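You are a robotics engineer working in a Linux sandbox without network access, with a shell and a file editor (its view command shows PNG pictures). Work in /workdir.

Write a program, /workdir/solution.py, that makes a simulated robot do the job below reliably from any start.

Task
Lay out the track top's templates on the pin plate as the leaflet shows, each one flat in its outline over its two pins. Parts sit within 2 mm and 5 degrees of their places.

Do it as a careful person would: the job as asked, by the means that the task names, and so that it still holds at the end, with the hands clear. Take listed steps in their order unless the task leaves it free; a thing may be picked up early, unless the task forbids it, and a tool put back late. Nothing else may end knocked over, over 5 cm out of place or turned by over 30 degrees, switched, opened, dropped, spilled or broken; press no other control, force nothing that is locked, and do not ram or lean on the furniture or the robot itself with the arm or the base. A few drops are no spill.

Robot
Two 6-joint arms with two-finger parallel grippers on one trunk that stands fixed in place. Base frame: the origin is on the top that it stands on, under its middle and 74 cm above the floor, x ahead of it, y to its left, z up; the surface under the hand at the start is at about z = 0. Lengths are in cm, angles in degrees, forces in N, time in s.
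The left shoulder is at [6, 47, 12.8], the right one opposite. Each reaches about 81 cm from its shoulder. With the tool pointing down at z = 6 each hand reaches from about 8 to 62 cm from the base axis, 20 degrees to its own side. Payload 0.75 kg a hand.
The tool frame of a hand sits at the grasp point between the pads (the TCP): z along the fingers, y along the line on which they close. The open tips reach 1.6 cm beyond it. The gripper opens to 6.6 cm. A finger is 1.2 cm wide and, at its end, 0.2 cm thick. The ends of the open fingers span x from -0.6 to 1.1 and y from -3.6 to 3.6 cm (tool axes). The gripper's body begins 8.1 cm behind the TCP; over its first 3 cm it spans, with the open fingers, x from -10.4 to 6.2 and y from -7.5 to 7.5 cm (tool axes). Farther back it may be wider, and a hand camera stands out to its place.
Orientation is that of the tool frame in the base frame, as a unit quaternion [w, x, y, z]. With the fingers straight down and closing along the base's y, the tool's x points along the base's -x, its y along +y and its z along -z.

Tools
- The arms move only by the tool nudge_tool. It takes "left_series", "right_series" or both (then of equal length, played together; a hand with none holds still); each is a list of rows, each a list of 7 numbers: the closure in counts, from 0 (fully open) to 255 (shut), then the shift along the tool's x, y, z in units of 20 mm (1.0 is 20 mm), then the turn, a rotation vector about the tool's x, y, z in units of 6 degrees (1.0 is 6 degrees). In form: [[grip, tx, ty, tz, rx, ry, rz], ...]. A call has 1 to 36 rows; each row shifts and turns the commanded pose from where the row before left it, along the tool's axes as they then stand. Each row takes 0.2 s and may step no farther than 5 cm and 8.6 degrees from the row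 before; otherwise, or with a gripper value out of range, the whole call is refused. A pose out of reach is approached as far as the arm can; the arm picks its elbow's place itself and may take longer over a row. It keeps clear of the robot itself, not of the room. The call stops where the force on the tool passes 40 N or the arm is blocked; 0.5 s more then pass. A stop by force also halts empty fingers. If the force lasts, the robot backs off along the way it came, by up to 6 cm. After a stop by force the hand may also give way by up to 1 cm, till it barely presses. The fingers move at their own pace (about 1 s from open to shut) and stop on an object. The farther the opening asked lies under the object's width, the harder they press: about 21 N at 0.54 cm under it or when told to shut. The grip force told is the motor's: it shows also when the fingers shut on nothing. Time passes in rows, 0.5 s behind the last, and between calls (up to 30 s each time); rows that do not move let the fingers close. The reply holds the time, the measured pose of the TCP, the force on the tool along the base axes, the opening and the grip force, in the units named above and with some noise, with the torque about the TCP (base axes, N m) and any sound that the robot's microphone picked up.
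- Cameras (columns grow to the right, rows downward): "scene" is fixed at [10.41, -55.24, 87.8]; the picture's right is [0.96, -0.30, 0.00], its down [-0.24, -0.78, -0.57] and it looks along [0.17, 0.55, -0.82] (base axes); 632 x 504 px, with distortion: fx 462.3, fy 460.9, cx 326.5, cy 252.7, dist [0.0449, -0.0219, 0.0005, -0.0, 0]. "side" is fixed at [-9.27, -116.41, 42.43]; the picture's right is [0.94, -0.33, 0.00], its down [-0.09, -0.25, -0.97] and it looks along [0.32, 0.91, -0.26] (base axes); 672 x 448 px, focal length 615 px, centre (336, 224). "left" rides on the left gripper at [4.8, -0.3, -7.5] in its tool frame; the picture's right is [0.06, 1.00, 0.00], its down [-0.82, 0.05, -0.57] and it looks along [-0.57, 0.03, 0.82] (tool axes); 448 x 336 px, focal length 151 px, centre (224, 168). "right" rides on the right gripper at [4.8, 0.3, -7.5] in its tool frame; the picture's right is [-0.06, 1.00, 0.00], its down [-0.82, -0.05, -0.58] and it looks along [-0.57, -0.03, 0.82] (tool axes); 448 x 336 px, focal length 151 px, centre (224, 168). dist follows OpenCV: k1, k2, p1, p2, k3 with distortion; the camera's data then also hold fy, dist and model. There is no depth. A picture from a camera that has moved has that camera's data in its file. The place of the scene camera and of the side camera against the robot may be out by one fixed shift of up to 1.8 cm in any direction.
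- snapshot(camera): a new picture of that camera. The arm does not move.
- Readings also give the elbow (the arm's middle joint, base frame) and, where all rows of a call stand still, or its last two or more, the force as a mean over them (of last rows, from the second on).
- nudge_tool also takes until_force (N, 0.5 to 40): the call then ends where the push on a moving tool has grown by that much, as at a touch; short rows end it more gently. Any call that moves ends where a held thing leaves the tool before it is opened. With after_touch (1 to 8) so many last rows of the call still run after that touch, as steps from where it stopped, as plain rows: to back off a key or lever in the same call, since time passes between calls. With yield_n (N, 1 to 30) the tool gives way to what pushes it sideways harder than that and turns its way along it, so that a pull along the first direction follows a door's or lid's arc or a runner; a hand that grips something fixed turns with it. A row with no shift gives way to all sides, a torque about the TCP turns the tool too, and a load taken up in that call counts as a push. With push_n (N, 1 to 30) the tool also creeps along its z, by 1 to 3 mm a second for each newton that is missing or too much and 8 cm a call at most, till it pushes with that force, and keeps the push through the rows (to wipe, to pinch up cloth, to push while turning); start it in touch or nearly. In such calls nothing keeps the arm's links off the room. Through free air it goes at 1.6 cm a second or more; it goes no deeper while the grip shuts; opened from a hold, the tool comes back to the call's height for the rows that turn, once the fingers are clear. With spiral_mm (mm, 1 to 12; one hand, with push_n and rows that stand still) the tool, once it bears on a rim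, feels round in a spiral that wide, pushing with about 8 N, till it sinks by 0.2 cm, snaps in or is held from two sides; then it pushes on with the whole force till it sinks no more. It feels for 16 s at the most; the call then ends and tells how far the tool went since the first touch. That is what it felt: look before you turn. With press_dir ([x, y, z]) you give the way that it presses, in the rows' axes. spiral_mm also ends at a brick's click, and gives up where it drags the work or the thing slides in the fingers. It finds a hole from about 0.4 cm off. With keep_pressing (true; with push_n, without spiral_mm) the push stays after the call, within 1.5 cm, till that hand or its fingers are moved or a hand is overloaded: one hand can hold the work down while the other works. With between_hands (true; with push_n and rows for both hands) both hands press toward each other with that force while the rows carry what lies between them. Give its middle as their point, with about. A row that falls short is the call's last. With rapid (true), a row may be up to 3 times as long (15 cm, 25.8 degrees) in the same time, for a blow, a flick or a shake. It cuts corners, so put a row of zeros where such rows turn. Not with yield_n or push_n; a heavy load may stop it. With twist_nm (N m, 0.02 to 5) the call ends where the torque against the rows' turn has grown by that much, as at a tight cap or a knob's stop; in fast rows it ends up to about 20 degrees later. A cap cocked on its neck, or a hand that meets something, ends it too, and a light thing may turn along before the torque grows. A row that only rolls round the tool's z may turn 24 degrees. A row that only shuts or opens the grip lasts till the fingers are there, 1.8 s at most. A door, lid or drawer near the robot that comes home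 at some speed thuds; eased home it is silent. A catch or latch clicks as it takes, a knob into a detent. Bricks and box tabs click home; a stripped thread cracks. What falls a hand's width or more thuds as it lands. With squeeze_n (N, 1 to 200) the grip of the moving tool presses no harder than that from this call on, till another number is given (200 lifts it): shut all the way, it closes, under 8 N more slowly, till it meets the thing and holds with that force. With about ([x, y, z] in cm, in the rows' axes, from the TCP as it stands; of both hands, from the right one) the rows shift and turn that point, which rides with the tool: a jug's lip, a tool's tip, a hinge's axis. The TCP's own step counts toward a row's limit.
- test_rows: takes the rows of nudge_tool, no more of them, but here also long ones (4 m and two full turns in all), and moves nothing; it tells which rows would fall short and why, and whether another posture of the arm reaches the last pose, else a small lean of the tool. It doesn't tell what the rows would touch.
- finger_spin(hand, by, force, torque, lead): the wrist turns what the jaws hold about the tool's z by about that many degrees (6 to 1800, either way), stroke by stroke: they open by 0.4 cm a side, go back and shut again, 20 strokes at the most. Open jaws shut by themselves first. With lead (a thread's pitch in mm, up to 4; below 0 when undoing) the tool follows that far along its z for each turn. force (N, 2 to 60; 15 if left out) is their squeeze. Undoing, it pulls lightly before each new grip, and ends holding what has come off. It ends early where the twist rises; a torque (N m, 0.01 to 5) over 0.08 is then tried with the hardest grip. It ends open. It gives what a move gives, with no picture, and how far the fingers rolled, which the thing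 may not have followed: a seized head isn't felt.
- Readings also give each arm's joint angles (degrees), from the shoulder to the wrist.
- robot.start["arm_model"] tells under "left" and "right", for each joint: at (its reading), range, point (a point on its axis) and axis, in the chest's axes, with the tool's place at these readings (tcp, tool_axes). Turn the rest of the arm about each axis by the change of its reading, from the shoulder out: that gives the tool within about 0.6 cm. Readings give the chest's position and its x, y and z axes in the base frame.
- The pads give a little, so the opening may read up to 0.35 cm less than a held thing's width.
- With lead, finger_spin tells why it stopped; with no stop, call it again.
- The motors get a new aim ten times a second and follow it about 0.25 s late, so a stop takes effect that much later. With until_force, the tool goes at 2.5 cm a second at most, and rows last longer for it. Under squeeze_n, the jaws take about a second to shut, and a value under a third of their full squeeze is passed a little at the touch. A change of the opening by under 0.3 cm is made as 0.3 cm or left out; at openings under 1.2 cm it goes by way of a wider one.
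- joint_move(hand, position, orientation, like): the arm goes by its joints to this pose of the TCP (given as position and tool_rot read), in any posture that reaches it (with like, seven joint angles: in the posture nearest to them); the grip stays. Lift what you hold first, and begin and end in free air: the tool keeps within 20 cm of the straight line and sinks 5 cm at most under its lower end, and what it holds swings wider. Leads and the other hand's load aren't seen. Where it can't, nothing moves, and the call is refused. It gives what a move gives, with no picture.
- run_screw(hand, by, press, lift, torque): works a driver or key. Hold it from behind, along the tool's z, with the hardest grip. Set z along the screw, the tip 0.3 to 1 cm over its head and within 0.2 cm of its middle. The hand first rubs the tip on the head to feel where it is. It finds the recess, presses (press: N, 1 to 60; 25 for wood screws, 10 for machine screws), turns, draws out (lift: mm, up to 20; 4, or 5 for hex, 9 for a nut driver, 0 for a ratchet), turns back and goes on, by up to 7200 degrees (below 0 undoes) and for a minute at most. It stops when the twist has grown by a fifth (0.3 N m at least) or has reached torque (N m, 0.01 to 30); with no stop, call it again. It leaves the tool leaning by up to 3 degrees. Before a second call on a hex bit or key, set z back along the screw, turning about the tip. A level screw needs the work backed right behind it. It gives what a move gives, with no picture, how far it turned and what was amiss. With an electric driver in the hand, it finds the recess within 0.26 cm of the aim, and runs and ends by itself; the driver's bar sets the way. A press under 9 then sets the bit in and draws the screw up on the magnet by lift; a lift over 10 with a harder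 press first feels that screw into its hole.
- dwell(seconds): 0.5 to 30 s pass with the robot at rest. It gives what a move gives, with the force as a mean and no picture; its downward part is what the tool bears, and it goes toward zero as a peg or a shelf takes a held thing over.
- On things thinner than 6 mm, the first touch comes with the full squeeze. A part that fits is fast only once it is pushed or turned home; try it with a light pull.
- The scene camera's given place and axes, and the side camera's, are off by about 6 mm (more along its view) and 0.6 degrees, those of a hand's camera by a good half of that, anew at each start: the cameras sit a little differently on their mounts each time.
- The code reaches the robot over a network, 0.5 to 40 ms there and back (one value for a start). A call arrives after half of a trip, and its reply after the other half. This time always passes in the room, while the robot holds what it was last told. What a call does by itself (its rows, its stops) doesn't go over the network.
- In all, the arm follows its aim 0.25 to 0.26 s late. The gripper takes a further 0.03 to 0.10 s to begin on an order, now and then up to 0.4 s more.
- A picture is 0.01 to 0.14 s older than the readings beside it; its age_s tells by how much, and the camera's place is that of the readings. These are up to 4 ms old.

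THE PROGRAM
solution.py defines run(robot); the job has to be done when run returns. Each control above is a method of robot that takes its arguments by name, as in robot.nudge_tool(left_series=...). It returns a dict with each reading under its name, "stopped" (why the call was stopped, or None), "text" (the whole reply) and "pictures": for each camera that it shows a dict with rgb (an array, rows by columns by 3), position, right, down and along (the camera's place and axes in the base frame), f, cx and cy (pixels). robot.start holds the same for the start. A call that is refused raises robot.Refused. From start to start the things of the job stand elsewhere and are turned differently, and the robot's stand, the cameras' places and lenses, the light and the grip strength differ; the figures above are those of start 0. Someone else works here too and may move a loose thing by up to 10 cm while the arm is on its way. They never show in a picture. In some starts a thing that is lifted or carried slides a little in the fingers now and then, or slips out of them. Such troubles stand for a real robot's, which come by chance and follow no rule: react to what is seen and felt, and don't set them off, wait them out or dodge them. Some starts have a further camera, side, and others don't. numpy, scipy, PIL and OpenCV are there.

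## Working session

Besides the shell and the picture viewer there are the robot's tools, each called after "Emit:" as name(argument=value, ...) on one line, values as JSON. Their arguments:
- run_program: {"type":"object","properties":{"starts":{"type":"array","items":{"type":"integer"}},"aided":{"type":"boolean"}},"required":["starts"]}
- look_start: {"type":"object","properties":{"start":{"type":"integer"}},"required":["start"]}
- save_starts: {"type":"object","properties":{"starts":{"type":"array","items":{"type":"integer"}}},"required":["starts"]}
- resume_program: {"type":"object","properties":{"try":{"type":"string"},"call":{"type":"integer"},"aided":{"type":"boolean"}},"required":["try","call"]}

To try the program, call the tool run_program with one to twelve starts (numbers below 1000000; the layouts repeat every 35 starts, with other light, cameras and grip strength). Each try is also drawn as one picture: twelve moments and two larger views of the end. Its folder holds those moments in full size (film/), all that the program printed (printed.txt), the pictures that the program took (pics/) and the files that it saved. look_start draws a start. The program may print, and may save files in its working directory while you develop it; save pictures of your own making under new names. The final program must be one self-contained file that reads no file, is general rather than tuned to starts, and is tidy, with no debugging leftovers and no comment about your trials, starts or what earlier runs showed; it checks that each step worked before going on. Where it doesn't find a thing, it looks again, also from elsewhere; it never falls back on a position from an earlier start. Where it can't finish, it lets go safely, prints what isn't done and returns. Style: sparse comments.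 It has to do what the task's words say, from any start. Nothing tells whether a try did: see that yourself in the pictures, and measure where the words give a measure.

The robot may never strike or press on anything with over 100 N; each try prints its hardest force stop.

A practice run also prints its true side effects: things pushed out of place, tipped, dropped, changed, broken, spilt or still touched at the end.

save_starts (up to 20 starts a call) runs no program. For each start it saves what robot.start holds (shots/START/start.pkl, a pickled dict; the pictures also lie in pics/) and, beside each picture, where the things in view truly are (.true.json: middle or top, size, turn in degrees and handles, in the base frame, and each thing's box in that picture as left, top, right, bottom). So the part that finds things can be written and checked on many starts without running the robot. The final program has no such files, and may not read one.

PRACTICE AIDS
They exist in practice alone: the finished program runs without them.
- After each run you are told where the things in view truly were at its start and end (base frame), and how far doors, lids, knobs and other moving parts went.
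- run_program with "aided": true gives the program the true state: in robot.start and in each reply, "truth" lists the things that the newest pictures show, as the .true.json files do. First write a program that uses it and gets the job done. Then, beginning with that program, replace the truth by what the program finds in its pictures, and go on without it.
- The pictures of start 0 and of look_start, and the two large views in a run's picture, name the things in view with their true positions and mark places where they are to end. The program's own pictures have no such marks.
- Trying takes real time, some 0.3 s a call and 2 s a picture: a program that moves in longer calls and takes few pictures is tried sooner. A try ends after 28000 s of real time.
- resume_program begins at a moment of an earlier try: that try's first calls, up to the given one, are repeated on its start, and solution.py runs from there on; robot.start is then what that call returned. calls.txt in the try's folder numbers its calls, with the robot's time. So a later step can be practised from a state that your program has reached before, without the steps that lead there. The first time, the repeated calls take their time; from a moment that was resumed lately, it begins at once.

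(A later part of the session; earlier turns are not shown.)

View /workdir/runs/027_start3141/film.png

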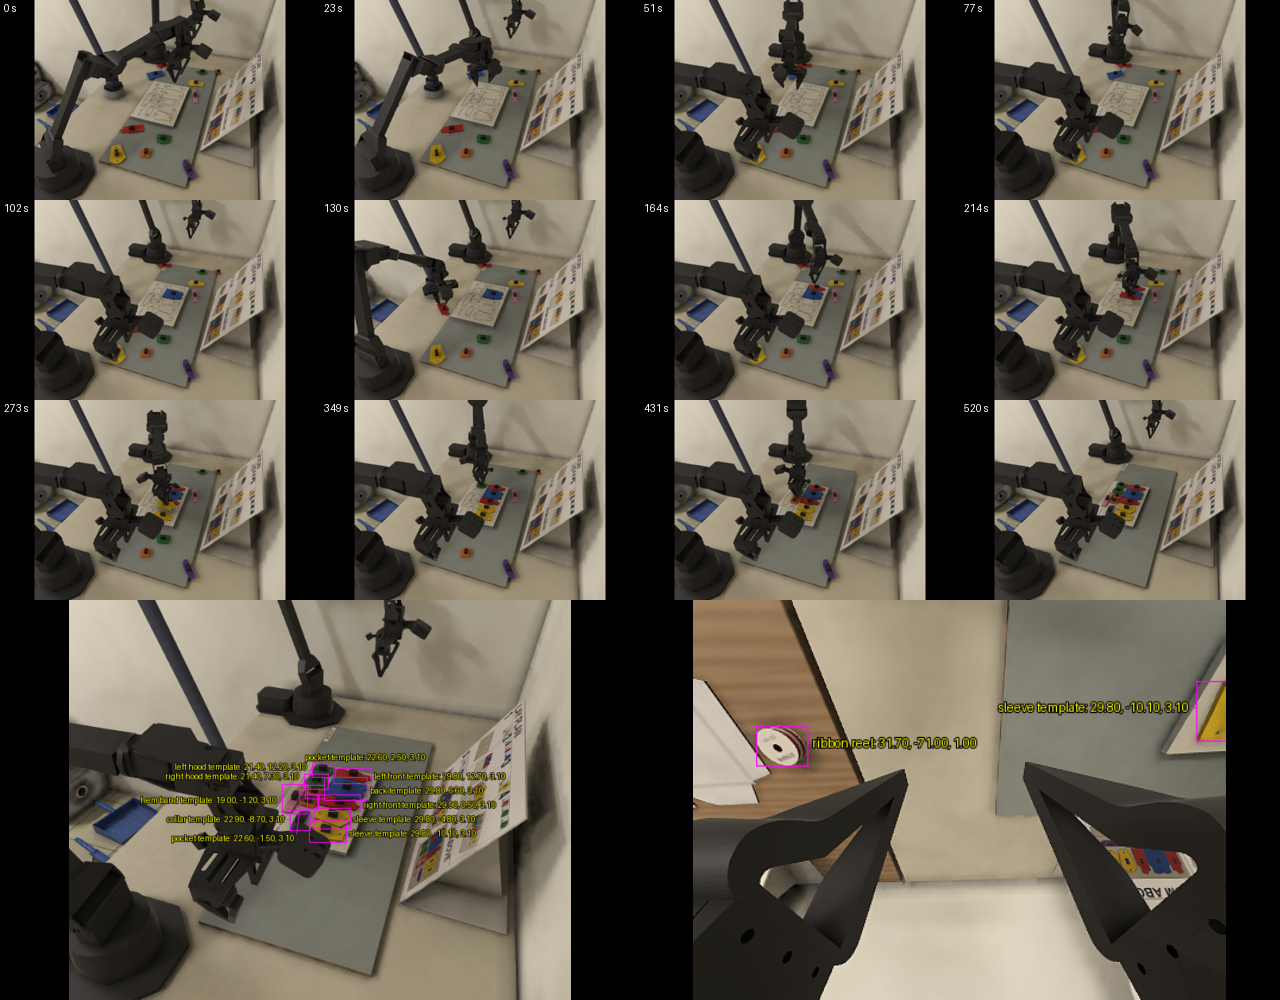

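Emit:
run_program(starts=[4200,4202,4203,4204,4205,4206,4207,4208,4210,4212,4213,4214])

```text
start 4200: the program ran to its end; ended at 464 s after 372 calls; force stops 0; side effects: none; picture: runs/028_start4200/film.png
truly, at the start (base frame, cm): back template middle [26.7, 25.2, 1.9], turned 99.0 degrees; left front template middle [26.1, -28.5, 1.9], turned 93.0 degrees; right front template middle [23.2, 40.5, 1.7], turned 31.0 degrees; sleeve template middle [45.8, 21.6, 1.9], turned -72.0 degrees; sleeve template middle [20.7, -37.1, 1.9], turned 158.0 degrees; left hood template middle [39.0, -21.8, 1.9], turned -80.0 degrees; right hood template middle [38.1, 39.7, 1.9], turned 64.0 degrees; pocket template middle [47.1, 35.5, 1.9], turned 33.0 degrees; pocket template middle [42.0, -34.3, 1.9], turned 162.0 degrees; collar template middle [50.4, -30.0, 1.9], turned 85.0 degrees; hem band template middle [47.5, -9.1, 1.9], turned 1.0 degrees; pin plate middle [31.0, 0.5, 1.9], turned -90.0 degrees; lay plan board middle [36.2, 0.5, 0.5], turned -90.0 degrees; lay plan leaflet middle [63.9, 0.7, 13.3], turned -91.0 degrees
truly, at the end (base frame, cm): back template middle [34.8, 6.5, 3.1], turned -90.0 degrees; left front template middle [34.8, 12.6, 3.1], turned -90.0 degrees; right front template middle [34.8, 0.4, 3.1], turned -90.0 degrees; sleeve template middle [34.8, -4.8, 3.1], turned -90.0 degrees; sleeve template middle [34.8, -10.1, 3.1], turned 90.0 degrees; left hood template middle [26.5, 12.2, 3.1], turned -90.0 degrees; right hood template middle [26.5, 7.3, 3.1], turned -90.0 degrees; pocket template middle [27.6, 2.5, 3.1], turned -89.0 degrees; pocket template middle [27.6, -1.5, 3.1], turned -90.0 degrees;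 collar template middle [27.9, -8.8, 3.1], turned 180.0 degrees; hem band template middle [24.0, -1.2, 3.1], turned 0.0 degrees; ribbon reel middle [36.7, -71.0, 1.0], turned -75.0 degrees
the right arm was stopped: stopped in row 3 (right hand): the held thing left the tool; the commanded pose is now the measured one
All templates lie in their outlines.

start 4202: the program ran to its end; ended at 503 s after 405 calls; force stops 0; side effects: none; picture: runs/028_start4202/film.png
truly, at the start (base frame, cm): back template middle [24.5, 23.0, 1.9], turned 57.0 degrees; left front template middle [20.9, -21.4, 1.9], turned 80.0 degrees; right front template middle [20.3, 36.4, 1.9], turned -54.0 degrees; sleeve template middle [47.1, 21.8, 1.9], turned -165.0 degrees; sleeve template middle [29.0, -29.9, 1.9], turned -84.0 degrees; left hood template middle [39.9, -19.2, 1.9], turned 99.0 degrees; right hood template middle [31.7, 35.4, 1.9], turned -61.0 degrees; pocket template middle [42.4, 36.0, 1.9], turned 104.0 degrees; pocket template middle [39.8, -33.7, 1.9], turned -167.0 degrees; collar template middle [38.8, -39.7, 1.4], turned -90.0 degrees; hem band template middle [49.0, 6.6, 1.9], turned -148.0 degrees; pin plate middle [31.0, 0.5, 1.9], turned -90.0 degrees; lay plan board middle [36.2, 0.5, 0.5], turned -90.0 degrees; lay plan leaflet middle [63.7, 0.5, 13.3], turned -90.0 degrees
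truly, at the end (base frame, cm): back template middle [34.8, 6.6, 3.1], turned -90.0 degrees; left front template middle [34.8, 12.7, 3.1], turned -90.0 degrees; right front template middle [34.8, 0.5, 3.1], turned -90.0 degrees; sleeve template middle [34.8, -4.8, 3.1], turned -90.0 degrees; sleeve template middle [34.8, -10.1, 3.1], turned 90.0 degrees; left hood template middle [26.5, 12.2, 3.1], turned -90.0 degrees; right hood template middle [26.5, 7.3, 3.1], turned -90.0 degrees; pocket template middle [27.6, 2.5, 3.1], turned -90.0 degrees; pocket template middle [27.7, -1.5, 3.1], turned -90.0 degrees; collar template middle [28.0, -8.7, 3.1], turned -180.0 degrees; hem band template middle [24.0, -1.2, 3.1], turned 0.0 degrees; ribbon reel middle [36.7, -71.0, 1.0], turned -75.0 degrees
All templates lie in their outlines.

start 4203: the program ran to its end; ended at 490 s after 403 calls; force stops 0; side effects: none; picture: runs/028_start4203/film.png
truly, at the start (base frame, cm): back template middle [18.8, 23.2, 1.7], turned 159.0 degrees; left front template middle [24.5, -20.2, 1.9], turned -68.0 degrees; right front template middle [20.7, 36.8, 1.9], turned 40.0 degrees; sleeve template middle [38.8, 22.7, 1.9], turned 30.0 degrees; sleeve template middle [24.9, -39.1, 1.8], turned -22.0 degrees; left hood template middle [47.2, -14.4, 1.9], turned 36.0 degrees; right hood template middle [44.8, 40.4, 1.7], turned -16.0 degrees; pocket template middle [36.5, 34.6, 1.9], turned 94.0 degrees; pocket template middle [42.5, -22.1, 1.9], turned 96.0 degrees; collar template middle [46.5, -29.8, 1.9], turned 131.0 degrees; hem band template middle [49.1, 0.0, 1.9], turned -175.0 degrees; pin plate middle [31.0, 0.5, 1.9], turned -90.0 degrees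; lay plan board middle [36.2, 0.5, 0.5], turned -90.0 degrees; lay plan leaflet middle [64.6, -0.6, 13.3], turned -88.0 degrees
truly, at the end (base frame, cm): back template middle [34.8, 6.5, 3.1], turned -90.0 degrees; left front template middle [34.8, 12.7, 3.1], turned -90.0 degrees; right front template middle [34.8, 0.5, 3.1], turned -90.0 degrees; sleeve template middle [34.8, -4.8, 3.1], turned -90.0 degrees; sleeve template middle [34.8, -10.1, 3.1], turned 90.0 degrees; left hood template middle [26.5, 12.1, 3.1], turned -90.0 degrees; right hood template middle [26.5, 7.3, 3.1], turned -90.0 degrees; pocket template middle [27.6, 2.5, 3.1], turned -90.0 degrees; pocket template middle [27.7, -1.5, 3.1], turned -90.0 degrees; collar template middle [27.9, -8.7, 3.1], turned 180.0 degrees; hem band template middle [24.0, -1.2, 3.1], turned -180.0 degrees; ribbon reel middle [36.7, -71.0, 1.0], turned -75.0 degrees
All templates lie in their outlines.

start 4204: the program ran to its end; ended at 505 s after 430 calls; force stops 0; side effects: none; picture: runs/028_start4204/film.png
truly, at the start (base frame, cm): back template middle [19.2, 25.2, 1.8], turned 100.0 degrees; left front template middle [19.2, -19.3, 1.8], turned -105.0 degrees; right front template middle [28.5, 40.7, 1.7], turned -30.0 degrees; sleeve template middle [47.6, 4.6, 1.9], turned 148.0 degrees; sleeve template middle [28.0, -36.0, 1.9], turned 108.0 degrees; left hood template middle [39.0, -21.8, 1.9], turned -80.0 degrees; right hood template middle [38.1, 27.5, 1.9], turned 53.0 degrees; pocket template middle [47.9, 38.8, 1.9], turned 144.0 degrees; pocket template middle [47.8, -24.5, 1.9], turned -11.0 degrees; collar template middle [52.2, -31.4, 1.9], turned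 -60.0 degrees; hem band template middle [47.9, -11.6, 1.9], turned 148.0 degrees; pin plate middle [31.0, 0.5, 1.9], turned -90.0 degrees; lay plan board middle [36.2, 0.5, 0.5], turned -90.0 degrees; lay plan leaflet middle [63.7, 0.5, 13.3], turned -90.0 degrees
truly, at the end (base frame, cm): back template middle [34.8, 6.6, 3.1], turned -90.0 degrees; left front template middle [34.8, 12.7, 3.1], turned -90.0 degrees; right front template middle [34.8, 0.5, 3.1], turned -90.0 degrees; sleeve template middle [34.8, -4.8, 3.1], turned -90.0 degrees; sleeve template middle [34.8, -10.2, 3.1], turned 90.0 degrees; left hood template middle [26.5, 12.2, 3.1], turned -90.0 degrees; right hood template middle [26.4, 7.3, 3.1], turned -91.0 degrees; pocket template middle [27.6, 2.5, 3.1], turned -90.0 degrees; pocket template middle [27.6, -1.6, 3.1], turned -90.0 degrees; collar template middle [28.0, -8.7, 3.1], turned -179.0 degrees; hem band template middle [24.0, -1.2, 3.1], turned -180.0 degrees; ribbon reel middle [36.7, -71.0, 1.0], turned -75.0 degrees
the right arm was stopped: stopped in row 1 (right hand): the held thing left the tool; the commanded pose is now the measured one
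All templates lie in their outlines.

start 4205: the program ran to its end; ended at 443 s after 382 calls; force stops 0; side effects: none; picture: runs/028_start4205/film.png
truly, at the start (base frame, cm): back template middle [24.2, 24.7, 1.9], turned 43.0 degrees; left front template middle [31.2, -30.7, 1.9], turned -178.0 degrees; right front template middle [26.9, 38.5, 1.9], turned -75.0 degrees; sleeve template middle [46.4, 17.4, 1.9], turned -9.0 degrees; sleeve template middle [18.2, -31.4, 1.6], turned 175.0 degrees; left hood template middle [40.2, -21.0, 1.9], turned 55.0 degrees; right hood template middle [41.2, 35.0, 1.9], turned 75.0 degrees; pocket template middle [53.3, 37.7, 1.6], turned -165.0 degrees; pocket template middle [40.3, -33.5, 1.9], turned 171.0 degrees; collar template middle [49.8, -25.9, 1.9], turned 108.0 degrees; hem band template middle [44.4, -4.5, 1.9], turned 1.0 degrees; pin plate middle [31.0, 0.5, 1.9], turned -90.0 degrees; lay plan board middle [36.2, 0.5, 0.5], turned -90.0 degrees; lay plan leaflet middle [63.7, 0.5, 13.3], turned -90.0 degrees
truly, at the end (base frame, cm): back template middle [34.8, 6.6, 3.1], turned -90.0 degrees; left front template middle [34.8, 12.7, 3.1], turned -90.0 degrees; right front template middle [34.8, 0.5, 3.1], turned -90.0 degrees; sleeve template middle [34.8, -4.8, 3.1], turned -90.0 degrees; sleeve template middle [34.8, -10.2, 3.1], turned 90.0 degrees; left hood template middle [26.5, 12.2, 3.1], turned -90.0 degrees; right hood template middle [26.4, 7.3, 3.1], turned -90.0 degrees; pocket template middle [27.6, 2.5, 3.1], turned -90.0 degrees; pocket template middle [27.6, -1.5, 3.1], turned -90.0 degrees; collar template middle [27.9, -8.7, 3.1], turned -180.0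 degrees; hem band template middle [24.0, -1.3, 3.1], turned 0.0 degrees; ribbon reel middle [36.7, -71.0, 1.0], turned -75.0 degrees
All templates lie in their outlines.

start 4206: the program ran to its end; ended at 488 s after 412 calls; force stops 0; side effects: none; picture: runs/028_start4206/film.png
truly, at the start (base frame, cm): back template middle [22.0, 24.0, 1.9], turned -38.0 degrees; left front template middle [26.8, -23.8, 1.9], turned 86.0 degrees; right front template middle [26.0, 37.0, 1.9], turned -151.0 degrees; sleeve template middle [43.4, 22.4, 1.9], turned -136.0 degrees; sleeve template middle [27.3, -37.3, 1.9], turned -2.0 degrees; left hood template middle [39.0, -21.8, 1.9], turned -80.0 degrees; right hood template middle [40.8, 38.7, 1.9], turned -31.0 degrees; pocket template middle [53.0, 35.8, 1.7], turned 58.0 degrees; pocket template middle [43.0, -39.8, 1.6], turned 164.0 degrees; collar template middle [53.5, -29.2, 1.0], turned 179.0 degrees; hem band template middle [50.2, -5.6, 1.9], turned 11.0 degrees; pin plate middle [31.0, 0.5, 1.9], turned -90.0 degrees; lay plan board middle [36.2, 0.5, 0.5], turned -90.0 degrees; lay plan leaflet middle [63.7, 0.5, 13.3], turned -90.0 degrees
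truly, at the end (base frame, cm): back template middle [34.8, 6.6, 3.1], turned -90.0 degrees; left front template middle [34.9, 12.6, 3.1], turned -90.0 degrees; right front template middle [34.8, 0.5, 3.1], turned -90.0 degrees; sleeve template middle [34.8, -4.8, 3.1], turned -90.0 degrees; sleeve template middle [34.8, -10.1, 3.1], turned 90.0 degrees; left hood template middle [26.5, 12.2, 3.1], turned -90.0 degrees; right hood template middle [26.5, 7.3, 3.1], turned -90.0 degrees; pocket template middle [27.6, 2.5, 3.1], turned -90.0 degrees; pocket template middle [27.6, -1.5, 3.1], turned -90.0 degrees; collar template middle [28.0, -8.7, 3.1], turned 180.0 degrees; hem band template middle [24.1, -1.2, 3.1], turned 0.0 degrees; ribbon reel middle [36.7, -71.0, 1.0], turned -75.0 degrees
All templates lie in their outlines.

start 4207: the program ran to its end; ended at 472 s after 407 calls; force stops 0; side effects: none; picture: runs/028_start4207/film.png
truly, at the start (base frame, cm): back template middle [21.7, 25.2, 1.9], turned 175.0 degrees; left front template middle [30.3, -22.0, 1.9], turned 45.0 degrees; right front template middle [20.8, 38.4, 1.9], turned 178.0 degrees; sleeve template middle [48.4, 19.0, 1.9], turned 1.0 degrees; sleeve template middle [18.5, -33.6, 1.6], turned 134.0 degrees; left hood template middle [46.2, 1.7, 1.9], turned -170.0 degrees; right hood template middle [47.2, 38.4, 1.9], turned 47.0 degrees; pocket template middle [39.7, 40.6, 1.6], turned -157.0 degrees; pocket template middle [50.5, -27.1, 1.9], turned -130.0 degrees; collar template middle [34.9, -38.5, 1.9], turned -31.0 degrees; hem band template middle [46.2, -8.4, 1.9], turned 17.0 degrees; pin plate middle [31.0, 0.5, 1.9], turned -90.0 degrees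; lay plan board middle [36.2, 0.5, 0.5], turned -90.0 degrees; lay plan leaflet middle [63.7, 0.5, 13.3], turned -90.0 degrees
truly, at the end (base frame, cm): back template middle [34.8, 6.6, 3.1], turned -90.0 degrees; left front template middle [34.8, 12.7, 3.1], turned -90.0 degrees; right front template middle [34.8, 0.4, 3.1], turned -90.0 degrees; sleeve template middle [34.8, -4.8, 3.1], turned -90.0 degrees; sleeve template middle [34.8, -10.1, 3.1], turned 90.0 degrees; left hood template middle [26.5, 12.2, 3.1], turned -90.0 degrees; right hood template middle [26.4, 7.3, 3.1], turned -90.0 degrees; pocket template middle [27.6, 2.5, 3.1], turned -90.0 degrees; pocket template middle [27.6, -1.5, 3.1], turned -90.0 degrees; collar template middle [28.0, -8.7, 3.1], turned -180.0 degrees; hem band template middle [24.0, -1.2, 3.1], turned 0.0 degrees; ribbon reel middle [36.7, -71.0, 1.0], turned -75.0 degrees
the right arm was stopped: stopped in row 3 (right hand): the held thing left the tool; the commanded pose is now the measured one
All templates lie in their outlines.

start 4208: the program ran to its end; ended at 526 s after 447 calls; force stops 0; side effects: none; picture: runs/028_start4208/film.png
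truly, at the start (base frame, cm): back template middle [20.9, 25.5, 1.9], turned -80.0 degrees; left front template middle [30.2, -27.0, 1.9], turned -18.0 degrees; right front template middle [23.8, 40.9, 1.7], turned -10.0 degrees; sleeve template middle [48.1, 20.9, 1.9], turned 149.0 degrees; sleeve template middle [18.8, -35.7, 1.7], turned -52.0 degrees; left hood template middle [38.5, -19.8, 1.9], turned -92.0 degrees; right hood template middle [32.1, 28.2, 1.9], turned -84.0 degrees; pocket template middle [49.5, 36.6, 1.9], turned 118.0 degrees; pocket template middle [49.5, -22.3, 1.9], turned 92.0 degrees; collar template middle [45.0, -34.2, 1.9], turned -27.0 degrees; hem band template middle [47.3, -8.4, 1.9], turned -169.0 degrees; pin plate middle [31.0, 0.5, 1.9], turned -90.0 degrees; lay plan board middle [36.2, 0.5, 0.5], turned -90.0 degrees; lay plan leaflet middle [63.7, 0.5, 13.3], turned -90.0 degrees
truly, at the end (base frame, cm): back template middle [34.8, 6.6, 3.1], turned -90.0 degrees; left front template middle [34.8, 12.7, 3.1], turned -90.0 degrees; right front template middle [34.8, 0.5, 3.1], turned -90.0 degrees; sleeve template middle [34.8, -4.9, 3.1], turned -90.0 degrees; sleeve template middle [34.7, -10.1, 3.1], turned 90.0 degrees; left hood template middle [26.5, 12.2, 3.1], turned -90.0 degrees; right hood template middle [26.5, 7.3, 3.1], turned -90.0 degrees; pocket template middle [27.6, 2.5, 3.1], turned -90.0 degrees; pocket template middle [27.6, -1.5, 3.1], turned -90.0 degrees; collar template middle [28.0, -8.7, 3.1], turned -180.0 degrees; hem band template middle [24.0, -1.2, 3.1], turned 180.0 degrees; ribbon reel middle [36.7, -71.0, 1.0], turned -75.0 degrees
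All templates lie in their outlines.

start 4210: the program ran to its end; ended at 474 s after 403 calls; force stops 0; side effects: none; picture: runs/028_start4210/film.png
truly, at the start (base frame, cm): back template middle [21.3, 23.8, 1.9], turned -102.0 degrees; left front template middle [30.4, -18.8, 1.9], turned -101.0 degrees; right front template middle [18.7, 36.1, 1.6], turned 33.0 degrees; sleeve template middle [41.0, 22.7, 1.9], turned -98.0 degrees; sleeve template middle [21.7, -35.5, 1.9], turned -96.0 degrees; left hood template middle [49.1, -11.7, 1.9], turned 127.0 degrees; right hood template middle [37.8, 31.5, 1.9], turned 136.0 degrees; pocket template middle [47.1, 38.0, 1.9], turned 11.0 degrees; pocket template middle [42.8, -37.7, 1.9], turned 31.0 degrees; collar template middle [51.0, -33.7, 1.9], turned -68.0 degrees; hem band template middle [48.2, 12.4, 1.9], turned -33.0 degrees; pin plate middle [31.0, 0.5, 1.9], turned -90.0 degrees; lay plan board middle [36.2, 0.5, 0.5], turned -90.0 degrees; lay plan leaflet middle [63.7, 0.5, 13.3], turned -90.0 degrees
truly, at the end (base frame, cm): back template middle [34.8, 6.6, 3.1], turned -90.0 degrees; left front template middle [34.8, 12.6, 3.1], turned -90.0 degrees; right front template middle [34.8, 0.5, 3.1], turned -90.0 degrees; sleeve template middle [34.8, -4.8, 3.1], turned -90.0 degrees; sleeve template middle [34.8, -10.1, 3.1], turned 90.0 degrees; left hood template middle [26.5, 12.2, 3.1], turned -90.0 degrees; right hood template middle [26.5, 7.3, 3.1], turned -90.0 degrees; pocket template middle [27.6, 2.5, 3.1], turned -90.0 degrees; pocket template middle [27.6, -1.5, 3.1], turned -90.0 degrees; collar template middle [28.0, -8.8, 3.1], turned 180.0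 degrees; hem band template middle [24.1, -1.1, 3.1], turned 0.0 degrees; ribbon reel middle [36.7, -71.0, 1.0], turned -75.0 degrees
All templates lie in their outlines.

start 4212: the program ran to its end; ended at 489 s after 384 calls; force stops 0; side effects: none; picture: runs/028_start4212/film.png
truly, at the start (base frame, cm): back template middle [16.6, 24.3, 1.5], turned 64.0 degrees; left front template middle [17.7, -20.8, 1.6], turned -86.0 degrees; right front template middle [27.1, 37.6, 1.9], turned -87.0 degrees; sleeve template middle [44.5, 22.2, 1.9], turned -70.0 degrees; sleeve template middle [29.7, -21.0, 1.9], turned -19.0 degrees; left hood template middle [40.2, -19.8, 1.9], turned -31.0 degrees; right hood template middle [42.3, 37.7, 1.9], turned 63.0 degrees; pocket template middle [51.8, 33.1, 1.9], turned 35.0 degrees; pocket template middle [49.9, -30.8, 1.9], turned 63.0 degrees; collar template middle [42.5, -39.8, 1.4], turned -91.0 degrees; hem band template middle [51.1, -9.3, 1.9], turned -177.0 degrees; pin plate middle [31.0, 0.5, 1.9], turned -90.0 degrees; lay plan board middle [36.2, 0.5, 0.5], turned -90.0 degrees; lay plan leaflet middle [64.2, 2.3, 13.3], turned -89.0 degrees
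truly, at the end (base frame, cm): back template middle [34.8, 6.6, 3.1], turned -90.0 degrees; left front template middle [34.8, 12.7, 3.1], turned -90.0 degrees; right front template middle [34.8, 0.5, 3.1], turned -90.0 degrees; sleeve template middle [34.8, -4.8, 3.1], turned -90.0 degrees; sleeve template middle [34.8, -10.1, 3.1], turned 90.0 degrees; left hood template middle [26.4, 12.2, 3.1], turned -90.0 degrees; right hood template middle [26.4, 7.2, 3.1], turned -90.0 degrees; pocket template middle [27.6, 2.4, 3.1], turned -90.0 degrees; pocket template middle [27.6, -1.5, 3.1], turned -91.0 degrees; collar template middle [27.9, -8.7, 3.1], turned -180.0 degrees; hem band template middle [24.0, -1.2, 3.1], turned -180.0 degrees; ribbon reel middle [36.7, -71.0, 1.0], turned -75.0 degrees
All templates lie in their outlines.

start 4213: the program ran to its end; ended at 482 s after 397 calls; force stops 0; side effects: none; picture: runs/028_start4213/film.png
truly, at the start (base frame, cm): back template middle [27.4, 24.0, 1.9], turned -84.0 degrees; left front template middle [18.9, -26.1, 1.5], turned 1.0 degrees; right front template middle [27.3, 32.3, 1.9], turned 97.0 degrees; sleeve template middle [46.8, 15.9, 1.9], turned -86.0 degrees; sleeve template middle [22.2, -36.1, 1.9], turned -90.0 degrees; left hood template middle [36.3, -20.4, 1.9], turned 29.0 degrees; right hood template middle [39.8, 40.6, 1.7], turned -28.0 degrees; pocket template middle [42.6, 27.8, 1.9], turned -35.0 degrees; pocket template middle [42.8, -35.7, 1.9], turned -57.0 degrees; collar template middle [53.4, -30.3, 1.4], turned -180.0 degrees; hem band template middle [48.9, -8.1, 1.9], turned 15.0 degrees; pin plate middle [31.0, 0.5, 1.9], turned -90.0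 degrees; lay plan board middle [36.2, 0.5, 0.5], turned -90.0 degrees; lay plan leaflet middle [63.7, 0.5, 13.3], turned -90.0 degrees
truly, at the end (base frame, cm): back template middle [34.8, 6.6, 3.1], turned -90.0 degrees; left front template middle [34.8, 12.7, 3.1], turned -90.0 degrees; right front template middle [34.8, 0.5, 3.1], turned -90.0 degrees; sleeve template middle [34.8, -4.8, 3.1], turned -90.0 degrees; sleeve template middle [34.8, -10.2, 3.1], turned 90.0 degrees; left hood template middle [26.5, 12.2, 3.1], turned -90.0 degrees; right hood template middle [26.5, 7.3, 3.1], turned -91.0 degrees; pocket template middle [27.6, 2.5, 3.1], turned -90.0 degrees; pocket template middle [27.6, -1.5, 3.1], turned -90.0 degrees; collar template middle [28.0, -8.7, 3.1], turned -180.0 degrees; hem band template middle [24.0, -1.2, 3.1], turned 0.0 degrees; ribbon reel middle [36.7, -71.0, 1.0], turned -75.0 degrees
All templates lie in their outlines.

start 4214: the program ran to its end; ended at 480 s after 394 calls; force stops 0; side effects: none; picture: runs/028_start4214/film.png
truly, at the start (base frame, cm): back template middle [24.6, 26.2, 1.9], turned 69.0 degrees; left front template middle [20.0, -20.1, 1.9], turned 106.0 degrees; right front template middle [27.3, 39.2, 1.9], turned 16.0 degrees; sleeve template middle [41.0, 22.7, 1.9], turned -98.0 degrees; sleeve template middle [22.2, -35.4, 1.9], turned -133.0 degrees; left hood template middle [39.0, -21.8, 1.9], turned -80.0 degrees; right hood template middle [39.7, 33.1, 1.9], turned -102.0 degrees; pocket template middle [49.0, 36.6, 1.9], turned 6.0 degrees; pocket template middle [33.7, -35.2, 1.9], turned 83.0 degrees; collar template middle [49.4, -22.1, 1.9],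 turned -28.0 degrees; hem band template middle [46.0, -4.4, 1.9], turned -1.0 degrees; pin plate middle [31.0, 0.5, 1.9], turned -90.0 degrees; lay plan board middle [36.2, 0.5, 0.5], turned -90.0 degrees; lay plan leaflet middle [64.4, 2.6, 13.3], turned -90.0 degrees
truly, at the end (base frame, cm): back template middle [34.8, 6.6, 3.1], turned -90.0 degrees; left front template middle [34.8, 12.6, 3.1], turned -90.0 degrees; right front template middle [34.8, 0.5, 3.1], turned -90.0 degrees; sleeve template middle [34.8, -4.9, 3.1], turned -90.0 degrees; sleeve template middle [34.8, -10.2, 3.1], turned 90.0 degrees; left hood template middle [26.5, 12.1, 3.1], turned -90.0 degrees; right hood template middle [26.5, 7.2, 3.1], turned -90.0 degrees; pocket template middle [27.6, 2.5, 3.1], turned -89.0 degrees; pocket template middle [27.6, -1.5, 3.1], turned -90.0 degrees; collar template middle [27.9, -8.7, 3.1], turned -180.0 degrees; hem band template middle [24.0, -1.3, 3.1], turned 0.0 degrees; ribbon reel middle [36.7, -71.0, 1.0], turned -75.0 degrees
the left hood is not where it was
All templates lie in their outlines.
```

Emit:
run_program(starts=[4216,4217,4219,4221,4224,4225,4227,4229,4230,4231,4232,4233])

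```text
start 4216: the program ran to its end; ended at 508 s after 453 calls; force stops 0; side effects: none; picture: runs/029_start4216/film.png
truly, at the start (base frame, cm): back template middle [27.0, 25.8, 1.9], turned 102.0 degrees; left front template middle [27.2, -20.7, 1.9], turned -95.0 degrees; right front template middle [23.3, 38.5, 1.9], turned 63.0 degrees; sleeve template middle [41.0, 22.7, 1.9], turned -98.0 degrees; sleeve template middle [20.8, -33.4, 1.9], turned 16.0 degrees; left hood template middle [46.1, -12.2, 1.9], turned 60.0 degrees; right hood template middle [40.6, 36.4, 1.9], turned -162.0 degrees; pocket template middle [53.3, 25.5, 1.6], turned 175.0 degrees; pocket template middle [45.8, -37.2, 1.9], turned 115.0 degrees; collar template middle [45.8, -24.7, 1.9], turned -161.0 degrees; hem band template middle [49.0, 5.3, 1.9], turned 8.0 degrees; pin plate middle [31.0, 0.5, 1.9], turned -90.0 degrees; lay plan board middle [36.2, 0.5, 0.5], turned -90.0 degrees; lay plan leaflet middle [63.7, 0.5, 13.3], turned -90.0 degrees
truly, at the end (base frame, cm): back template middle [34.9, 6.5, 3.1], turned -90.0 degrees; left front template middle [34.8, 12.7, 3.1], turned -90.0 degrees; right front template middle [34.8, 0.5, 3.1], turned -90.0 degrees; sleeve template middle [34.8, -4.8, 3.1], turned -90.0 degrees; sleeve template middle [34.8, -10.1, 3.1], turned 90.0 degrees; left hood template middle [26.4, 12.2, 3.1], turned -90.0 degrees; right hood template middle [26.5, 7.2, 3.1], turned -90.0 degrees; pocket template middle [27.6, 2.5, 3.1], turned -90.0 degrees; pocket template middle [27.6, -1.5, 3.1], turned -89.0 degrees; collar template middle [28.0, -8.7, 3.1], turned 180.0 degrees; hem band template middle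 [24.0, -1.3, 3.1], turned 0.0 degrees; ribbon reel middle [36.7, -71.0, 1.0], turned -75.0 degrees
All templates lie in their outlines.

start 4217: the program ran to its end; ended at 475 s after 422 calls; force stops 0; side effects: none; picture: runs/029_start4217/film.png
truly, at the start (base frame, cm): back template middle [24.3, 24.7, 1.9], turned -66.0 degrees; left front template middle [27.2, -20.7, 1.9], turned -95.0 degrees; right front template middle [23.1, 36.4, 1.9], turned -60.0 degrees; sleeve template middle [43.6, 22.7, 1.9], turned -62.0 degrees; sleeve template middle [25.0, -34.3, 1.9], turned 145.0 degrees; left hood template middle [46.5, -12.6, 1.9], turned 121.0 degrees; right hood template middle [39.9, 38.9, 1.9], turned 4.0 degrees; pocket template middle [32.7, 40.7, 1.6], turned -148.0 degrees; pocket template middle [39.9, -39.3, 1.7], turned -101.0 degrees; collar template middle [44.7, -27.9, 1.9], turned -72.0 degrees; hem band template middle [47.7, 8.0, 1.9], turned -14.0 degrees; pin plate middle [31.0, 0.5, 1.9], turned -90.0 degrees; lay plan board middle [36.2, 0.5, 0.5], turned -90.0 degrees; lay plan leaflet middle [64.2, 1.9, 13.3], turned -88.0 degrees
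truly, at the end (base frame, cm): back template middle [34.8, 6.6, 3.1], turned -90.0 degrees; left front template middle [34.8, 12.6, 3.1], turned -90.0 degrees; right front template middle [34.8, 0.5, 3.1], turned -90.0 degrees; sleeve template middle [34.8, -4.8, 3.1], turned -90.0 degrees; sleeve template middle [34.7, -10.1, 3.1], turned 90.0 degrees; left hood template middle [26.5, 12.2, 3.1], turned -90.0 degrees; right hood template middle [26.4, 7.3, 3.1], turned -90.0 degrees; pocket template middle [27.6, 2.5, 3.1], turned -89.0 degrees; pocket template middle [27.6, -1.5, 3.1], turned -90.0 degrees; collar template middle [27.9, -8.7, 3.1], turned 180.0 degrees; hem band template middle [24.0, -1.3, 3.1], turned 0.0 degrees; ribbon reel middle [36.7, -71.0, 1.0], turned -75.0 degrees
All templates lie in their outlines.

start 4219: the program ran to its end; ended at 461 s after 401 calls; force stops 0; side effects: none; picture: runs/029_start4219/film.png
truly, at the start (base frame, cm): back template middle [27.4, 24.0, 1.9], turned -84.0 degrees; left front template middle [27.2, -20.7, 1.9], turned -95.0 degrees; right front template middle [24.4, 35.7, 1.9], turned -44.0 degrees; sleeve template middle [41.0, 22.7, 1.9], turned -98.0 degrees; sleeve template middle [26.1, -37.4, 1.9], turned 54.0 degrees; left hood template middle [41.0, -19.3, 1.9], turned 170.0 degrees; right hood template middle [39.1, 40.3, 1.7], turned 148.0 degrees; pocket template middle [51.1, 28.3, 1.9], turned 50.0 degrees; pocket template middle [45.0, -37.7, 1.9], turned -42.0 degrees; collar template middle [50.5, -31.5, 1.9], turned 90.0 degrees; hem band template middle [48.7, -11.6, 1.9], turned 30.0 degrees; pin plate middle [31.0, 0.5, 1.9], turned -90.0 degrees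; lay plan board middle [36.2, 0.5, 0.5], turned -90.0 degrees; lay plan leaflet middle [64.9, 2.6, 13.3], turned -91.0 degrees
truly, at the end (base frame, cm): back template middle [34.8, 6.5, 3.1], turned -90.0 degrees; left front template middle [34.8, 12.7, 3.1], turned -90.0 degrees; right front template middle [34.8, 0.5, 3.1], turned -90.0 degrees; sleeve template middle [34.8, -4.8, 3.1], turned -90.0 degrees; sleeve template middle [34.8, -10.1, 3.1], turned 90.0 degrees; left hood template middle [26.5, 12.1, 3.1], turned -90.0 degrees; right hood template middle [26.5, 7.3, 3.1], turned -90.0 degrees; pocket template middle [27.6, 2.5, 3.1], turned -89.0 degrees; pocket template middle [27.6, -1.5, 3.1], turned -90.0 degrees; collar template middle [27.9, -8.7, 3.1], turned 180.0 degrees; hem band template middle [24.0, -1.2, 3.1], turned -180.0 degrees; ribbon reel middle [36.7, -71.0, 1.0], turned -75.0 degrees
the fingers missed the hem band
All templates lie in their outlines.

start 4221: the program ran to its end; ended at 461 s after 409 calls; force stops 0; side effects: none; picture: runs/029_start4221/film.png
truly, at the start (base frame, cm): back template middle [17.7, 24.6, 1.6], turned 42.0 degrees; left front template middle [29.1, -20.3, 1.9], turned 90.0 degrees; right front template middle [22.4, 37.1, 1.9], turned -100.0 degrees; sleeve template middle [36.4, 21.6, 1.9], turned 103.0 degrees; sleeve template middle [19.3, -30.6, 1.7], turned -11.0 degrees; left hood template middle [39.0, -21.8, 1.9], turned -80.0 degrees; right hood template middle [42.1, 40.8, 1.7], turned 134.0 degrees; pocket template middle [49.0, 35.5, 1.9], turned 177.0 degrees; pocket template middle [36.3, -34.2, 1.9], turned -141.0 degrees; collar template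 middle [48.4, -34.1, 1.9], turned 63.0 degrees; hem band template middle [45.8, -6.3, 1.9], turned -154.0 degrees; pin plate middle [31.0, 0.5, 1.9], turned -90.0 degrees; lay plan board middle [36.2, 0.5, 0.5], turned -90.0 degrees; lay plan leaflet middle [64.2, -3.2, 13.3], turned -89.0 degrees
truly, at the end (base frame, cm): back template middle [34.8, 6.5, 3.1], turned -90.0 degrees; left front template middle [34.9, 12.7, 3.1], turned -90.0 degrees; right front template middle [34.8, 0.5, 3.1], turned -90.0 degrees; sleeve template middle [34.8, -4.8, 3.1], turned -90.0 degrees; sleeve template middle [34.8, -10.1, 3.1], turned 90.0 degrees; left hood template middle [26.5, 12.1, 3.1], turned -90.0 degrees; right hood template middle [26.4, 7.3, 3.1], turned -90.0 degrees; pocket template middle [27.6, 2.5, 3.1], turned -90.0 degrees; pocket template middle [27.6, -1.6, 3.1], turned -90.0 degrees; collar template middle [28.0, -8.7, 3.1], turned -180.0 degrees; hem band template middle [24.0, -1.2, 3.1], turned 180.0 degrees; ribbon reel middle [36.7, -71.0, 1.0], turned -75.0 degrees
All templates lie in their outlines.

start 4224: the program ran to its end; ended at 473 s after 403 calls; force stops 0; side effects: none; picture: runs/029_start4224/film.png
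truly, at the start (base frame, cm): back template middle [11.9, 29.4, 1.5], turned -180.0 degrees; left front template middle [24.4, -21.2, 1.9], turned -109.0 degrees; right front template middle [25.1, 25.5, 1.9], turned -60.0 degrees; sleeve template middle [40.6, 21.3, 1.9], turned -92.0 degrees; sleeve template middle [18.3, -31.0, 1.9], turned 4.0 degrees; left hood template middle [42.8, -10.6, 1.9], turned -122.0 degrees; right hood template middle [36.8, 30.9, 1.9], turned -14.0 degrees; pocket template middle [45.0, 29.4, 1.9], turned 54.0 degrees; pocket template middle [42.4, -28.9, 1.9], turned -93.0 degrees; collar template middle [48.9, -28.3, 1.0], turned 4.0 degrees; hem band template middle [42.6, 7.6, 1.9], turned -145.0 degrees; pin plate middle [26.0, 0.5, 1.9], turned -90.0 degrees; lay plan board middle [31.2, 0.5, 0.5], turned -90.0 degrees; lay plan leaflet middle [59.3, 1.3, 13.3], turned -90.0 degrees
truly, at the end (base frame, cm): back template middle [29.8, 6.6, 3.1], turned -90.0 degrees; left front template middle [29.8, 12.7, 3.1], turned -90.0 degrees; right front template middle [29.8, 0.5, 3.1], turned -90.0 degrees; sleeve template middle [29.8, -4.8, 3.1], turned -90.0 degrees; sleeve template middle [29.8, -10.1, 3.1], turned 90.0 degrees; left hood template middle [21.5, 12.2, 3.1], turned -90.0 degrees; right hood template middle [21.4, 7.2, 3.1], turned -90.0 degrees; pocket template middle [22.6, 2.4, 3.1], turned -90.0 degrees; pocket template middle [22.6, -1.5, 3.1], turned -90.0 degrees; collar template middle [22.9, -8.7, 3.1], turned -180.0 degrees; hem band template middle [19.0, -1.2, 3.1], turned 180.0 degrees; ribbon reel middle [31.7, -71.0, 1.0], turned -75.0 degrees
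All templates lie in their outlines.

start 4225: the program ran to its end; ended at 449 s after 404 calls; force stops 0; side effects: none; picture: runs/029_start4225/film.png
truly, at the start (base frame, cm): back template middle [23.0, 25.8, 1.9], turned -150.0 degrees; left front template middle [21.8, -20.3, 1.9], turned 69.0 degrees; right front template middle [31.5, 40.8, 1.6], turned -103.0 degrees; sleeve template middle [47.6, 19.9, 1.9], turned -101.0 degrees; sleeve template middle [27.0, -39.0, 1.8], turned 57.0 degrees; left hood template middle [36.8, -19.1, 1.9], turned 179.0 degrees; right hood template middle [42.5, 30.6, 1.9], turned 126.0 degrees; pocket template middle [45.3, 40.6, 1.6], turned -33.0 degrees; pocket template middle [42.2, -39.7, 1.5], turned 86.0 degrees; collar template middle [36.1, -38.7, 1.9], turned 168.0 degrees; hem band template middle [47.9, 6.1, 1.9], turned -157.0 degrees; pin plate middle [31.0, 0.5, 1.9], turned -90.0 degrees; lay plan board middle [36.2, 0.5, 0.5], turned -90.0 degrees; lay plan leaflet middle [64.2, 0.9, 13.3], turned -89.0 degrees
truly, at the end (base frame, cm): back template middle [34.8, 6.6, 3.1], turned -90.0 degrees; left front template middle [34.9, 12.6, 3.1], turned -90.0 degrees; right front template middle [34.8, 0.5, 3.1], turned -90.0 degrees; sleeve template middle [34.8, -4.8, 3.1], turned -90.0 degrees; sleeve template middle [34.8, -10.1, 3.1], turned 90.0 degrees; left hood template middle [26.5, 12.2, 3.1], turned -90.0 degrees; right hood template middle [26.5, 7.3, 3.1], turned -90.0 degrees; pocket template middle [27.6, 2.5, 3.1], turned -90.0 degrees; pocket template middle [27.6, -1.5, 3.1], turned -90.0 degrees; collar template middle [28.0, -8.7, 3.1], turned 180.0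 degrees; hem band template middle [24.0, -1.2, 3.1], turned -180.0 degrees; ribbon reel middle [36.7, -71.0, 1.0], turned -75.0 degrees
All templates lie in their outlines.

start 4227: the program ran to its end; ended at 483 s after 416 calls; force stops 0; side effects: none; picture: runs/029_start4227/film.png
truly, at the start (base frame, cm): back template middle [19.0, 30.6, 1.7], turned -19.0 degrees; left front template middle [27.2, -20.7, 1.9], turned -95.0 degrees; right front template middle [30.9, 36.8, 1.9], turned -31.0 degrees; sleeve template middle [47.0, 18.4, 1.9], turned -171.0 degrees; sleeve template middle [24.6, -37.9, 1.9], turned 43.0 degrees; left hood template middle [47.6, -12.0, 1.9], turned 57.0 degrees; right hood template middle [53.4, 41.2, 1.5], turned 163.0 degrees; pocket template middle [40.1, 32.4, 1.9], turned -75.0 degrees; pocket template middle [37.2, -37.0, 1.9], turned 123.0 degrees; collar template middle [50.8, -32.4, 1.9], turned -19.0 degrees; hem band template middle [45.1, 2.7, 1.9], turned -163.0 degrees; pin plate middle [31.0, 0.5, 1.9], turned -90.0 degrees; lay plan board middle [36.2, 0.5, 0.5], turned -90.0 degrees; lay plan leaflet middle [63.7, 0.5, 13.3], turned -90.0 degrees
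truly, at the end (base frame, cm): back template middle [34.8, 6.6, 3.1], turned -90.0 degrees; left front template middle [34.8, 12.6, 3.1], turned -90.0 degrees; right front template middle [34.8, 0.4, 3.1], turned -90.0 degrees; sleeve template middle [34.8, -4.9, 3.1], turned -90.0 degrees; sleeve template middle [34.8, -10.1, 3.1], turned 90.0 degrees; left hood template middle [26.5, 12.2, 3.1], turned -90.0 degrees; right hood template middle [26.4, 7.3, 3.1], turned -90.0 degrees; pocket template middle [27.6, 2.4, 3.1], turned -90.0 degrees; pocket template middle [27.6, -1.5, 3.1], turned -90.0 degrees; collar template middle [28.0, -8.7, 3.1], turned -180.0 degrees; hem band template middle [24.0, -1.3, 3.1], turned -180.0 degrees; ribbon reel middle [36.7, -71.0, 1.0], turned -75.0 degrees
All templates lie in their outlines.

start 4229: the program ran to its end; ended at 477 s after 390 calls; force stops 0; side effects: none; picture: runs/029_start4229/film.png
truly, at the start (base frame, cm): back template middle [21.1, 23.0, 1.9], turned 162.0 degrees; left front template middle [27.2, -20.7, 1.9], turned -95.0 degrees; right front template middle [25.7, 33.8, 1.9], turned -86.0 degrees; sleeve template middle [46.8, 12.2, 1.9], turned 94.0 degrees; sleeve template middle [30.6, -32.9, 1.9], turned -12.0 degrees; left hood template middle [41.5, -20.4, 1.9], turned -122.0 degrees; right hood template middle [39.1, 36.4, 1.9], turned -172.0 degrees; pocket template middle [53.5, 37.6, 1.5], turned 174.0 degrees; pocket template middle [49.1, -32.2, 1.9], turned -97.0 degrees; collar template middle [41.8, -38.2, 1.9], turned 14.0 degrees; hem band template middle [48.0, 1.0, 1.9], turned 134.0 degrees; pin plate middle [31.0, 0.5, 1.9], turned -90.0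 degrees; lay plan board middle [36.2, 0.5, 0.5], turned -90.0 degrees; lay plan leaflet middle [63.7, 0.5, 13.3], turned -90.0 degrees
truly, at the end (base frame, cm): back template middle [34.9, 6.6, 3.1], turned -90.0 degrees; left front template middle [34.8, 12.7, 3.1], turned -90.0 degrees; right front template middle [34.8, 0.5, 3.1], turned -90.0 degrees; sleeve template middle [34.8, -4.8, 3.1], turned -90.0 degrees; sleeve template middle [34.8, -10.1, 3.1], turned 90.0 degrees; left hood template middle [26.5, 12.1, 3.1], turned -90.0 degrees; right hood template middle [26.5, 7.3, 3.1], turned -90.0 degrees; pocket template middle [27.6, 2.5, 3.1], turned -89.0 degrees; pocket template middle [27.6, -1.5, 3.1], turned -90.0 degrees; collar template middle [27.9, -8.7, 3.1], turned 180.0 degrees; hem band template middle [24.1, -1.2, 3.1], turned 180.0 degrees; ribbon reel middle [36.7, -71.0, 1.0], turned -75.0 degrees
All templates lie in their outlines.

start 4230: the program ran to its end; ended at 522 s after 406 calls; force stops 0; side effects: none; picture: runs/029_start4230/film.png
truly, at the start (base frame, cm): back template middle [28.9, 22.8, 1.9], turned 65.0 degrees; left front template middle [27.2, -20.7, 1.9], turned -95.0 degrees; right front template middle [30.8, 40.3, 1.8], turned 164.0 degrees; sleeve template middle [46.4, 23.0, 1.9], turned -43.0 degrees; sleeve template middle [20.3, -29.5, 1.9], turned -94.0 degrees; left hood template middle [47.8, -19.1, 1.9], turned -31.0 degrees; right hood template middle [38.6, 39.3, 1.9], turned 90.0 degrees; pocket template middle [52.7, 33.4, 1.8], turned 66.0 degrees; pocket template middle [32.2, -37.8, 1.9], turned 18.0 degrees; collar template middle [46.6, -30.8, 1.9],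 turned 17.0 degrees; hem band template middle [48.6, -4.0, 1.9], turned 28.0 degrees; pin plate middle [31.0, 0.5, 1.9], turned -90.0 degrees; lay plan board middle [36.2, 0.5, 0.5], turned -90.0 degrees; lay plan leaflet middle [63.7, 0.5, 13.3], turned -90.0 degrees
truly, at the end (base frame, cm): back template middle [34.8, 6.6, 3.1], turned -90.0 degrees; left front template middle [34.8, 12.6, 3.1], turned -90.0 degrees; right front template middle [34.7, 0.5, 3.1], turned -90.0 degrees; sleeve template middle [34.7, -4.8, 3.1], turned -90.0 degrees; sleeve template middle [34.8, -10.1, 3.1], turned 90.0 degrees; left hood template middle [26.5, 12.2, 3.1], turned -90.0 degrees; right hood template middle [26.4, 7.3, 3.1], turned -89.0 degrees; pocket template middle [27.6, 2.5, 3.1], turned -90.0 degrees; pocket template middle [27.6, -1.5, 3.1], turned -90.0 degrees; collar template middle [28.0, -8.7, 3.1], turned 180.0 degrees; hem band template middle [24.0, -1.2, 3.1], turned 0.0 degrees; ribbon reel middle [36.7, -71.0, 1.0], turned -75.0 degrees
the left front has moved
All templates lie in their outlines.

start 4231: the program ran to its end; ended at 479 s after 429 calls; force stops 0; side effects: none; picture: runs/029_start4231/film.png
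truly, at the start (base frame, cm): back template middle [17.2, 23.1, 1.9], turned 148.0 degrees; left front template middle [22.2, -20.7, 1.9], turned -95.0 degrees; right front template middle [23.0, 36.9, 1.9], turned 74.0 degrees; sleeve template middle [35.5, 20.4, 1.9], turned 88.0 degrees; sleeve template middle [18.8, -32.9, 1.9], turned -17.0 degrees; left hood template middle [42.7, -12.6, 1.9], turned 152.0 degrees; right hood template middle [33.6, 39.5, 1.9], turned -17.0 degrees; pocket template middle [35.0, 32.1, 1.9], turned 107.0 degrees; pocket template middle [39.1, -35.5, 1.9], turned -128.0 degrees; collar template middle [32.4, -25.0, 1.9], turned -9.0 degrees; hem band template middle [42.1, 9.1, 1.9], turned -31.0 degrees; lay plan board middle [31.2, 0.5, 0.5], turned -90.0 degrees; pin plate middle [26.0, 0.5, 1.9], turned -90.0 degrees; lay plan leaflet middle [59.4, 2.9, 13.3], turned -91.0 degrees
truly, at the end (base frame, cm): back template middle [29.8, 6.5, 3.1], turned -90.0 degrees; left front template middle [29.8, 12.7, 3.1], turned -90.0 degrees; right front template middle [29.8, 0.5, 3.1], turned -90.0 degrees; sleeve template middle [29.8, -4.8, 3.1], turned -90.0 degrees; sleeve template middle [29.8, -10.2, 3.1], turned 90.0 degrees; left hood template middle [21.5, 12.1, 3.1], turned -90.0 degrees; right hood template middle [21.5, 7.2, 3.1], turned -90.0 degrees; pocket template middle [22.6, 2.4, 3.1], turned -90.0 degrees; pocket template middle [22.6, -1.5, 3.1], turned -90.0 degrees; collar template middle [23.0, -8.7, 3.1], turned -180.0 degrees; hem band template middle [19.0, -1.2, 3.1], turned 0.0 degrees; ribbon reel middle [31.7, -71.0, 1.0], turned -75.0 degrees
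All templates lie in their outlines.

start 4232: the program ran to its end; ended at 484 s after 381 calls; force stops 0; side effects: none; picture: runs/029_start4232/film.png
truly, at the start (base frame, cm): back template middle [21.8, 29.0, 1.9], turned -14.0 degrees; left front template middle [27.2, -15.7, 1.9], turned -95.0 degrees; right front template middle [25.6, 41.2, 1.9], turned -85.0 degrees; sleeve template middle [39.0, 27.0, 1.9], turned -125.0 degrees; sleeve template middle [23.0, -26.7, 1.9], turned -144.0 degrees; left hood template middle [46.2, -12.9, 1.9], turned -131.0 degrees; right hood template middle [41.1, 39.8, 1.9], turned 35.0 degrees; pocket template middle [50.8, 35.8, 1.9], turned -128.0 degrees; pocket template middle [43.6, -26.1, 1.9], turned -127.0 degrees; collar template middle [53.1, -25.9, 1.7], turned -37.0 degrees; hem band template middle [43.6, -2.1, 1.9], turned 178.0 degrees; pin plate middle [31.0, 5.5, 1.9], turned -90.0 degrees; lay plan board middle [36.2, 5.5, 0.5], turned -90.0 degrees; lay plan leaflet middle [63.7, 5.5, 13.3], turned -90.0 degrees
truly, at the end (base frame, cm): back template middle [34.8, 11.5, 3.1], turned -90.0 degrees; left front template middle [34.8, 17.7, 3.1], turned -90.0 degrees; right front template middle [34.9, 5.5, 3.1], turned -90.0 degrees; sleeve template middle [34.8, 0.2, 3.1], turned -90.0 degrees; sleeve template middle [34.8, -5.1, 3.1], turned 90.0 degrees; left hood template middle [26.5, 17.2, 3.1], turned -90.0 degrees; right hood template middle [26.4, 12.3, 3.1], turned -90.0 degrees; pocket template middle [27.6, 7.5, 3.1], turned -91.0 degrees; pocket template middle [27.6, 3.5, 3.1], turned -90.0 degrees; collar template middle [28.0, -3.7, 3.1], turned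 -180.0 degrees; hem band template middle [24.0, 3.8, 3.1], turned 180.0 degrees; ribbon reel middle [36.7, -66.0, 1.0], turned -75.0 degrees; pin plate middle [31.0, 5.5, 1.9], turned -90.0 degrees; lay plan board middle [36.2, 5.5, 0.5], turned -90.0 degrees
All templates lie in their outlines.

start 4233: the program ran to its end; ended at 483 s after 413 calls; force stops 0; side effects: none; picture: runs/029_start4233/film.png
truly, at the start (base frame, cm): back template middle [28.9, 22.3, 1.9], turned 81.0 degrees; left front template middle [14.6, -9.6, 1.0], turned -38.0 degrees; right front template middle [7.9, 19.9, 1.0], turned 6.0 degrees; sleeve template middle [41.0, 22.7, 1.9], turned -98.0 degrees; sleeve template middle [23.8, -35.1, 1.9], turned -94.0 degrees; left hood template middle [45.6, -13.2, 1.9], turned 158.0 degrees; right hood template middle [34.9, 33.1, 1.9], turned 113.0 degrees; pocket template middle [52.7, 29.1, 1.8], turned 25.0 degrees; pocket template middle [41.9, -39.2, 1.7], turned -178.0 degrees; collar template middle [33.4, -26.7, 1.9], turned -124.0 degrees; hem band template middle [51.4, 8.7, 1.9], turned -179.0 degrees; pin plate middle [31.0, 0.5, 1.9], turned -90.0 degrees; lay plan board middle [36.2, 0.5, 0.5], turned -90.0 degrees; lay plan leaflet middle [63.7, 0.5, 13.3], turned -90.0 degrees
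truly, at the end (base frame, cm): back template middle [34.8, 6.5, 3.1], turned -90.0 degrees; left front template middle [34.8, 12.7, 3.1], turned -90.0 degrees; right front template middle [34.8, 0.5, 3.1], turned -90.0 degrees; sleeve template middle [34.8, -4.9, 3.1], turned -90.0 degrees; sleeve template middle [34.8, -10.1, 3.1], turned 90.0 degrees; left hood template middle [26.5, 12.2, 3.1], turned -90.0 degrees; right hood template middle [26.5, 7.2, 3.1], turned -90.0 degrees; pocket template middle [27.6, 2.5, 3.1], turned -90.0 degrees; pocket template middle [27.6, -1.5, 3.1], turned -90.0 degrees; collar template middle [28.0, -8.7, 3.1], turned 180.0 degrees; hem band template middle [24.1, -1.2, 3.1], turned 0.0 degrees; ribbon reel middle [36.7, -71.0, 1.0], turned -75.0 degrees
All templates lie in their outlines.
```

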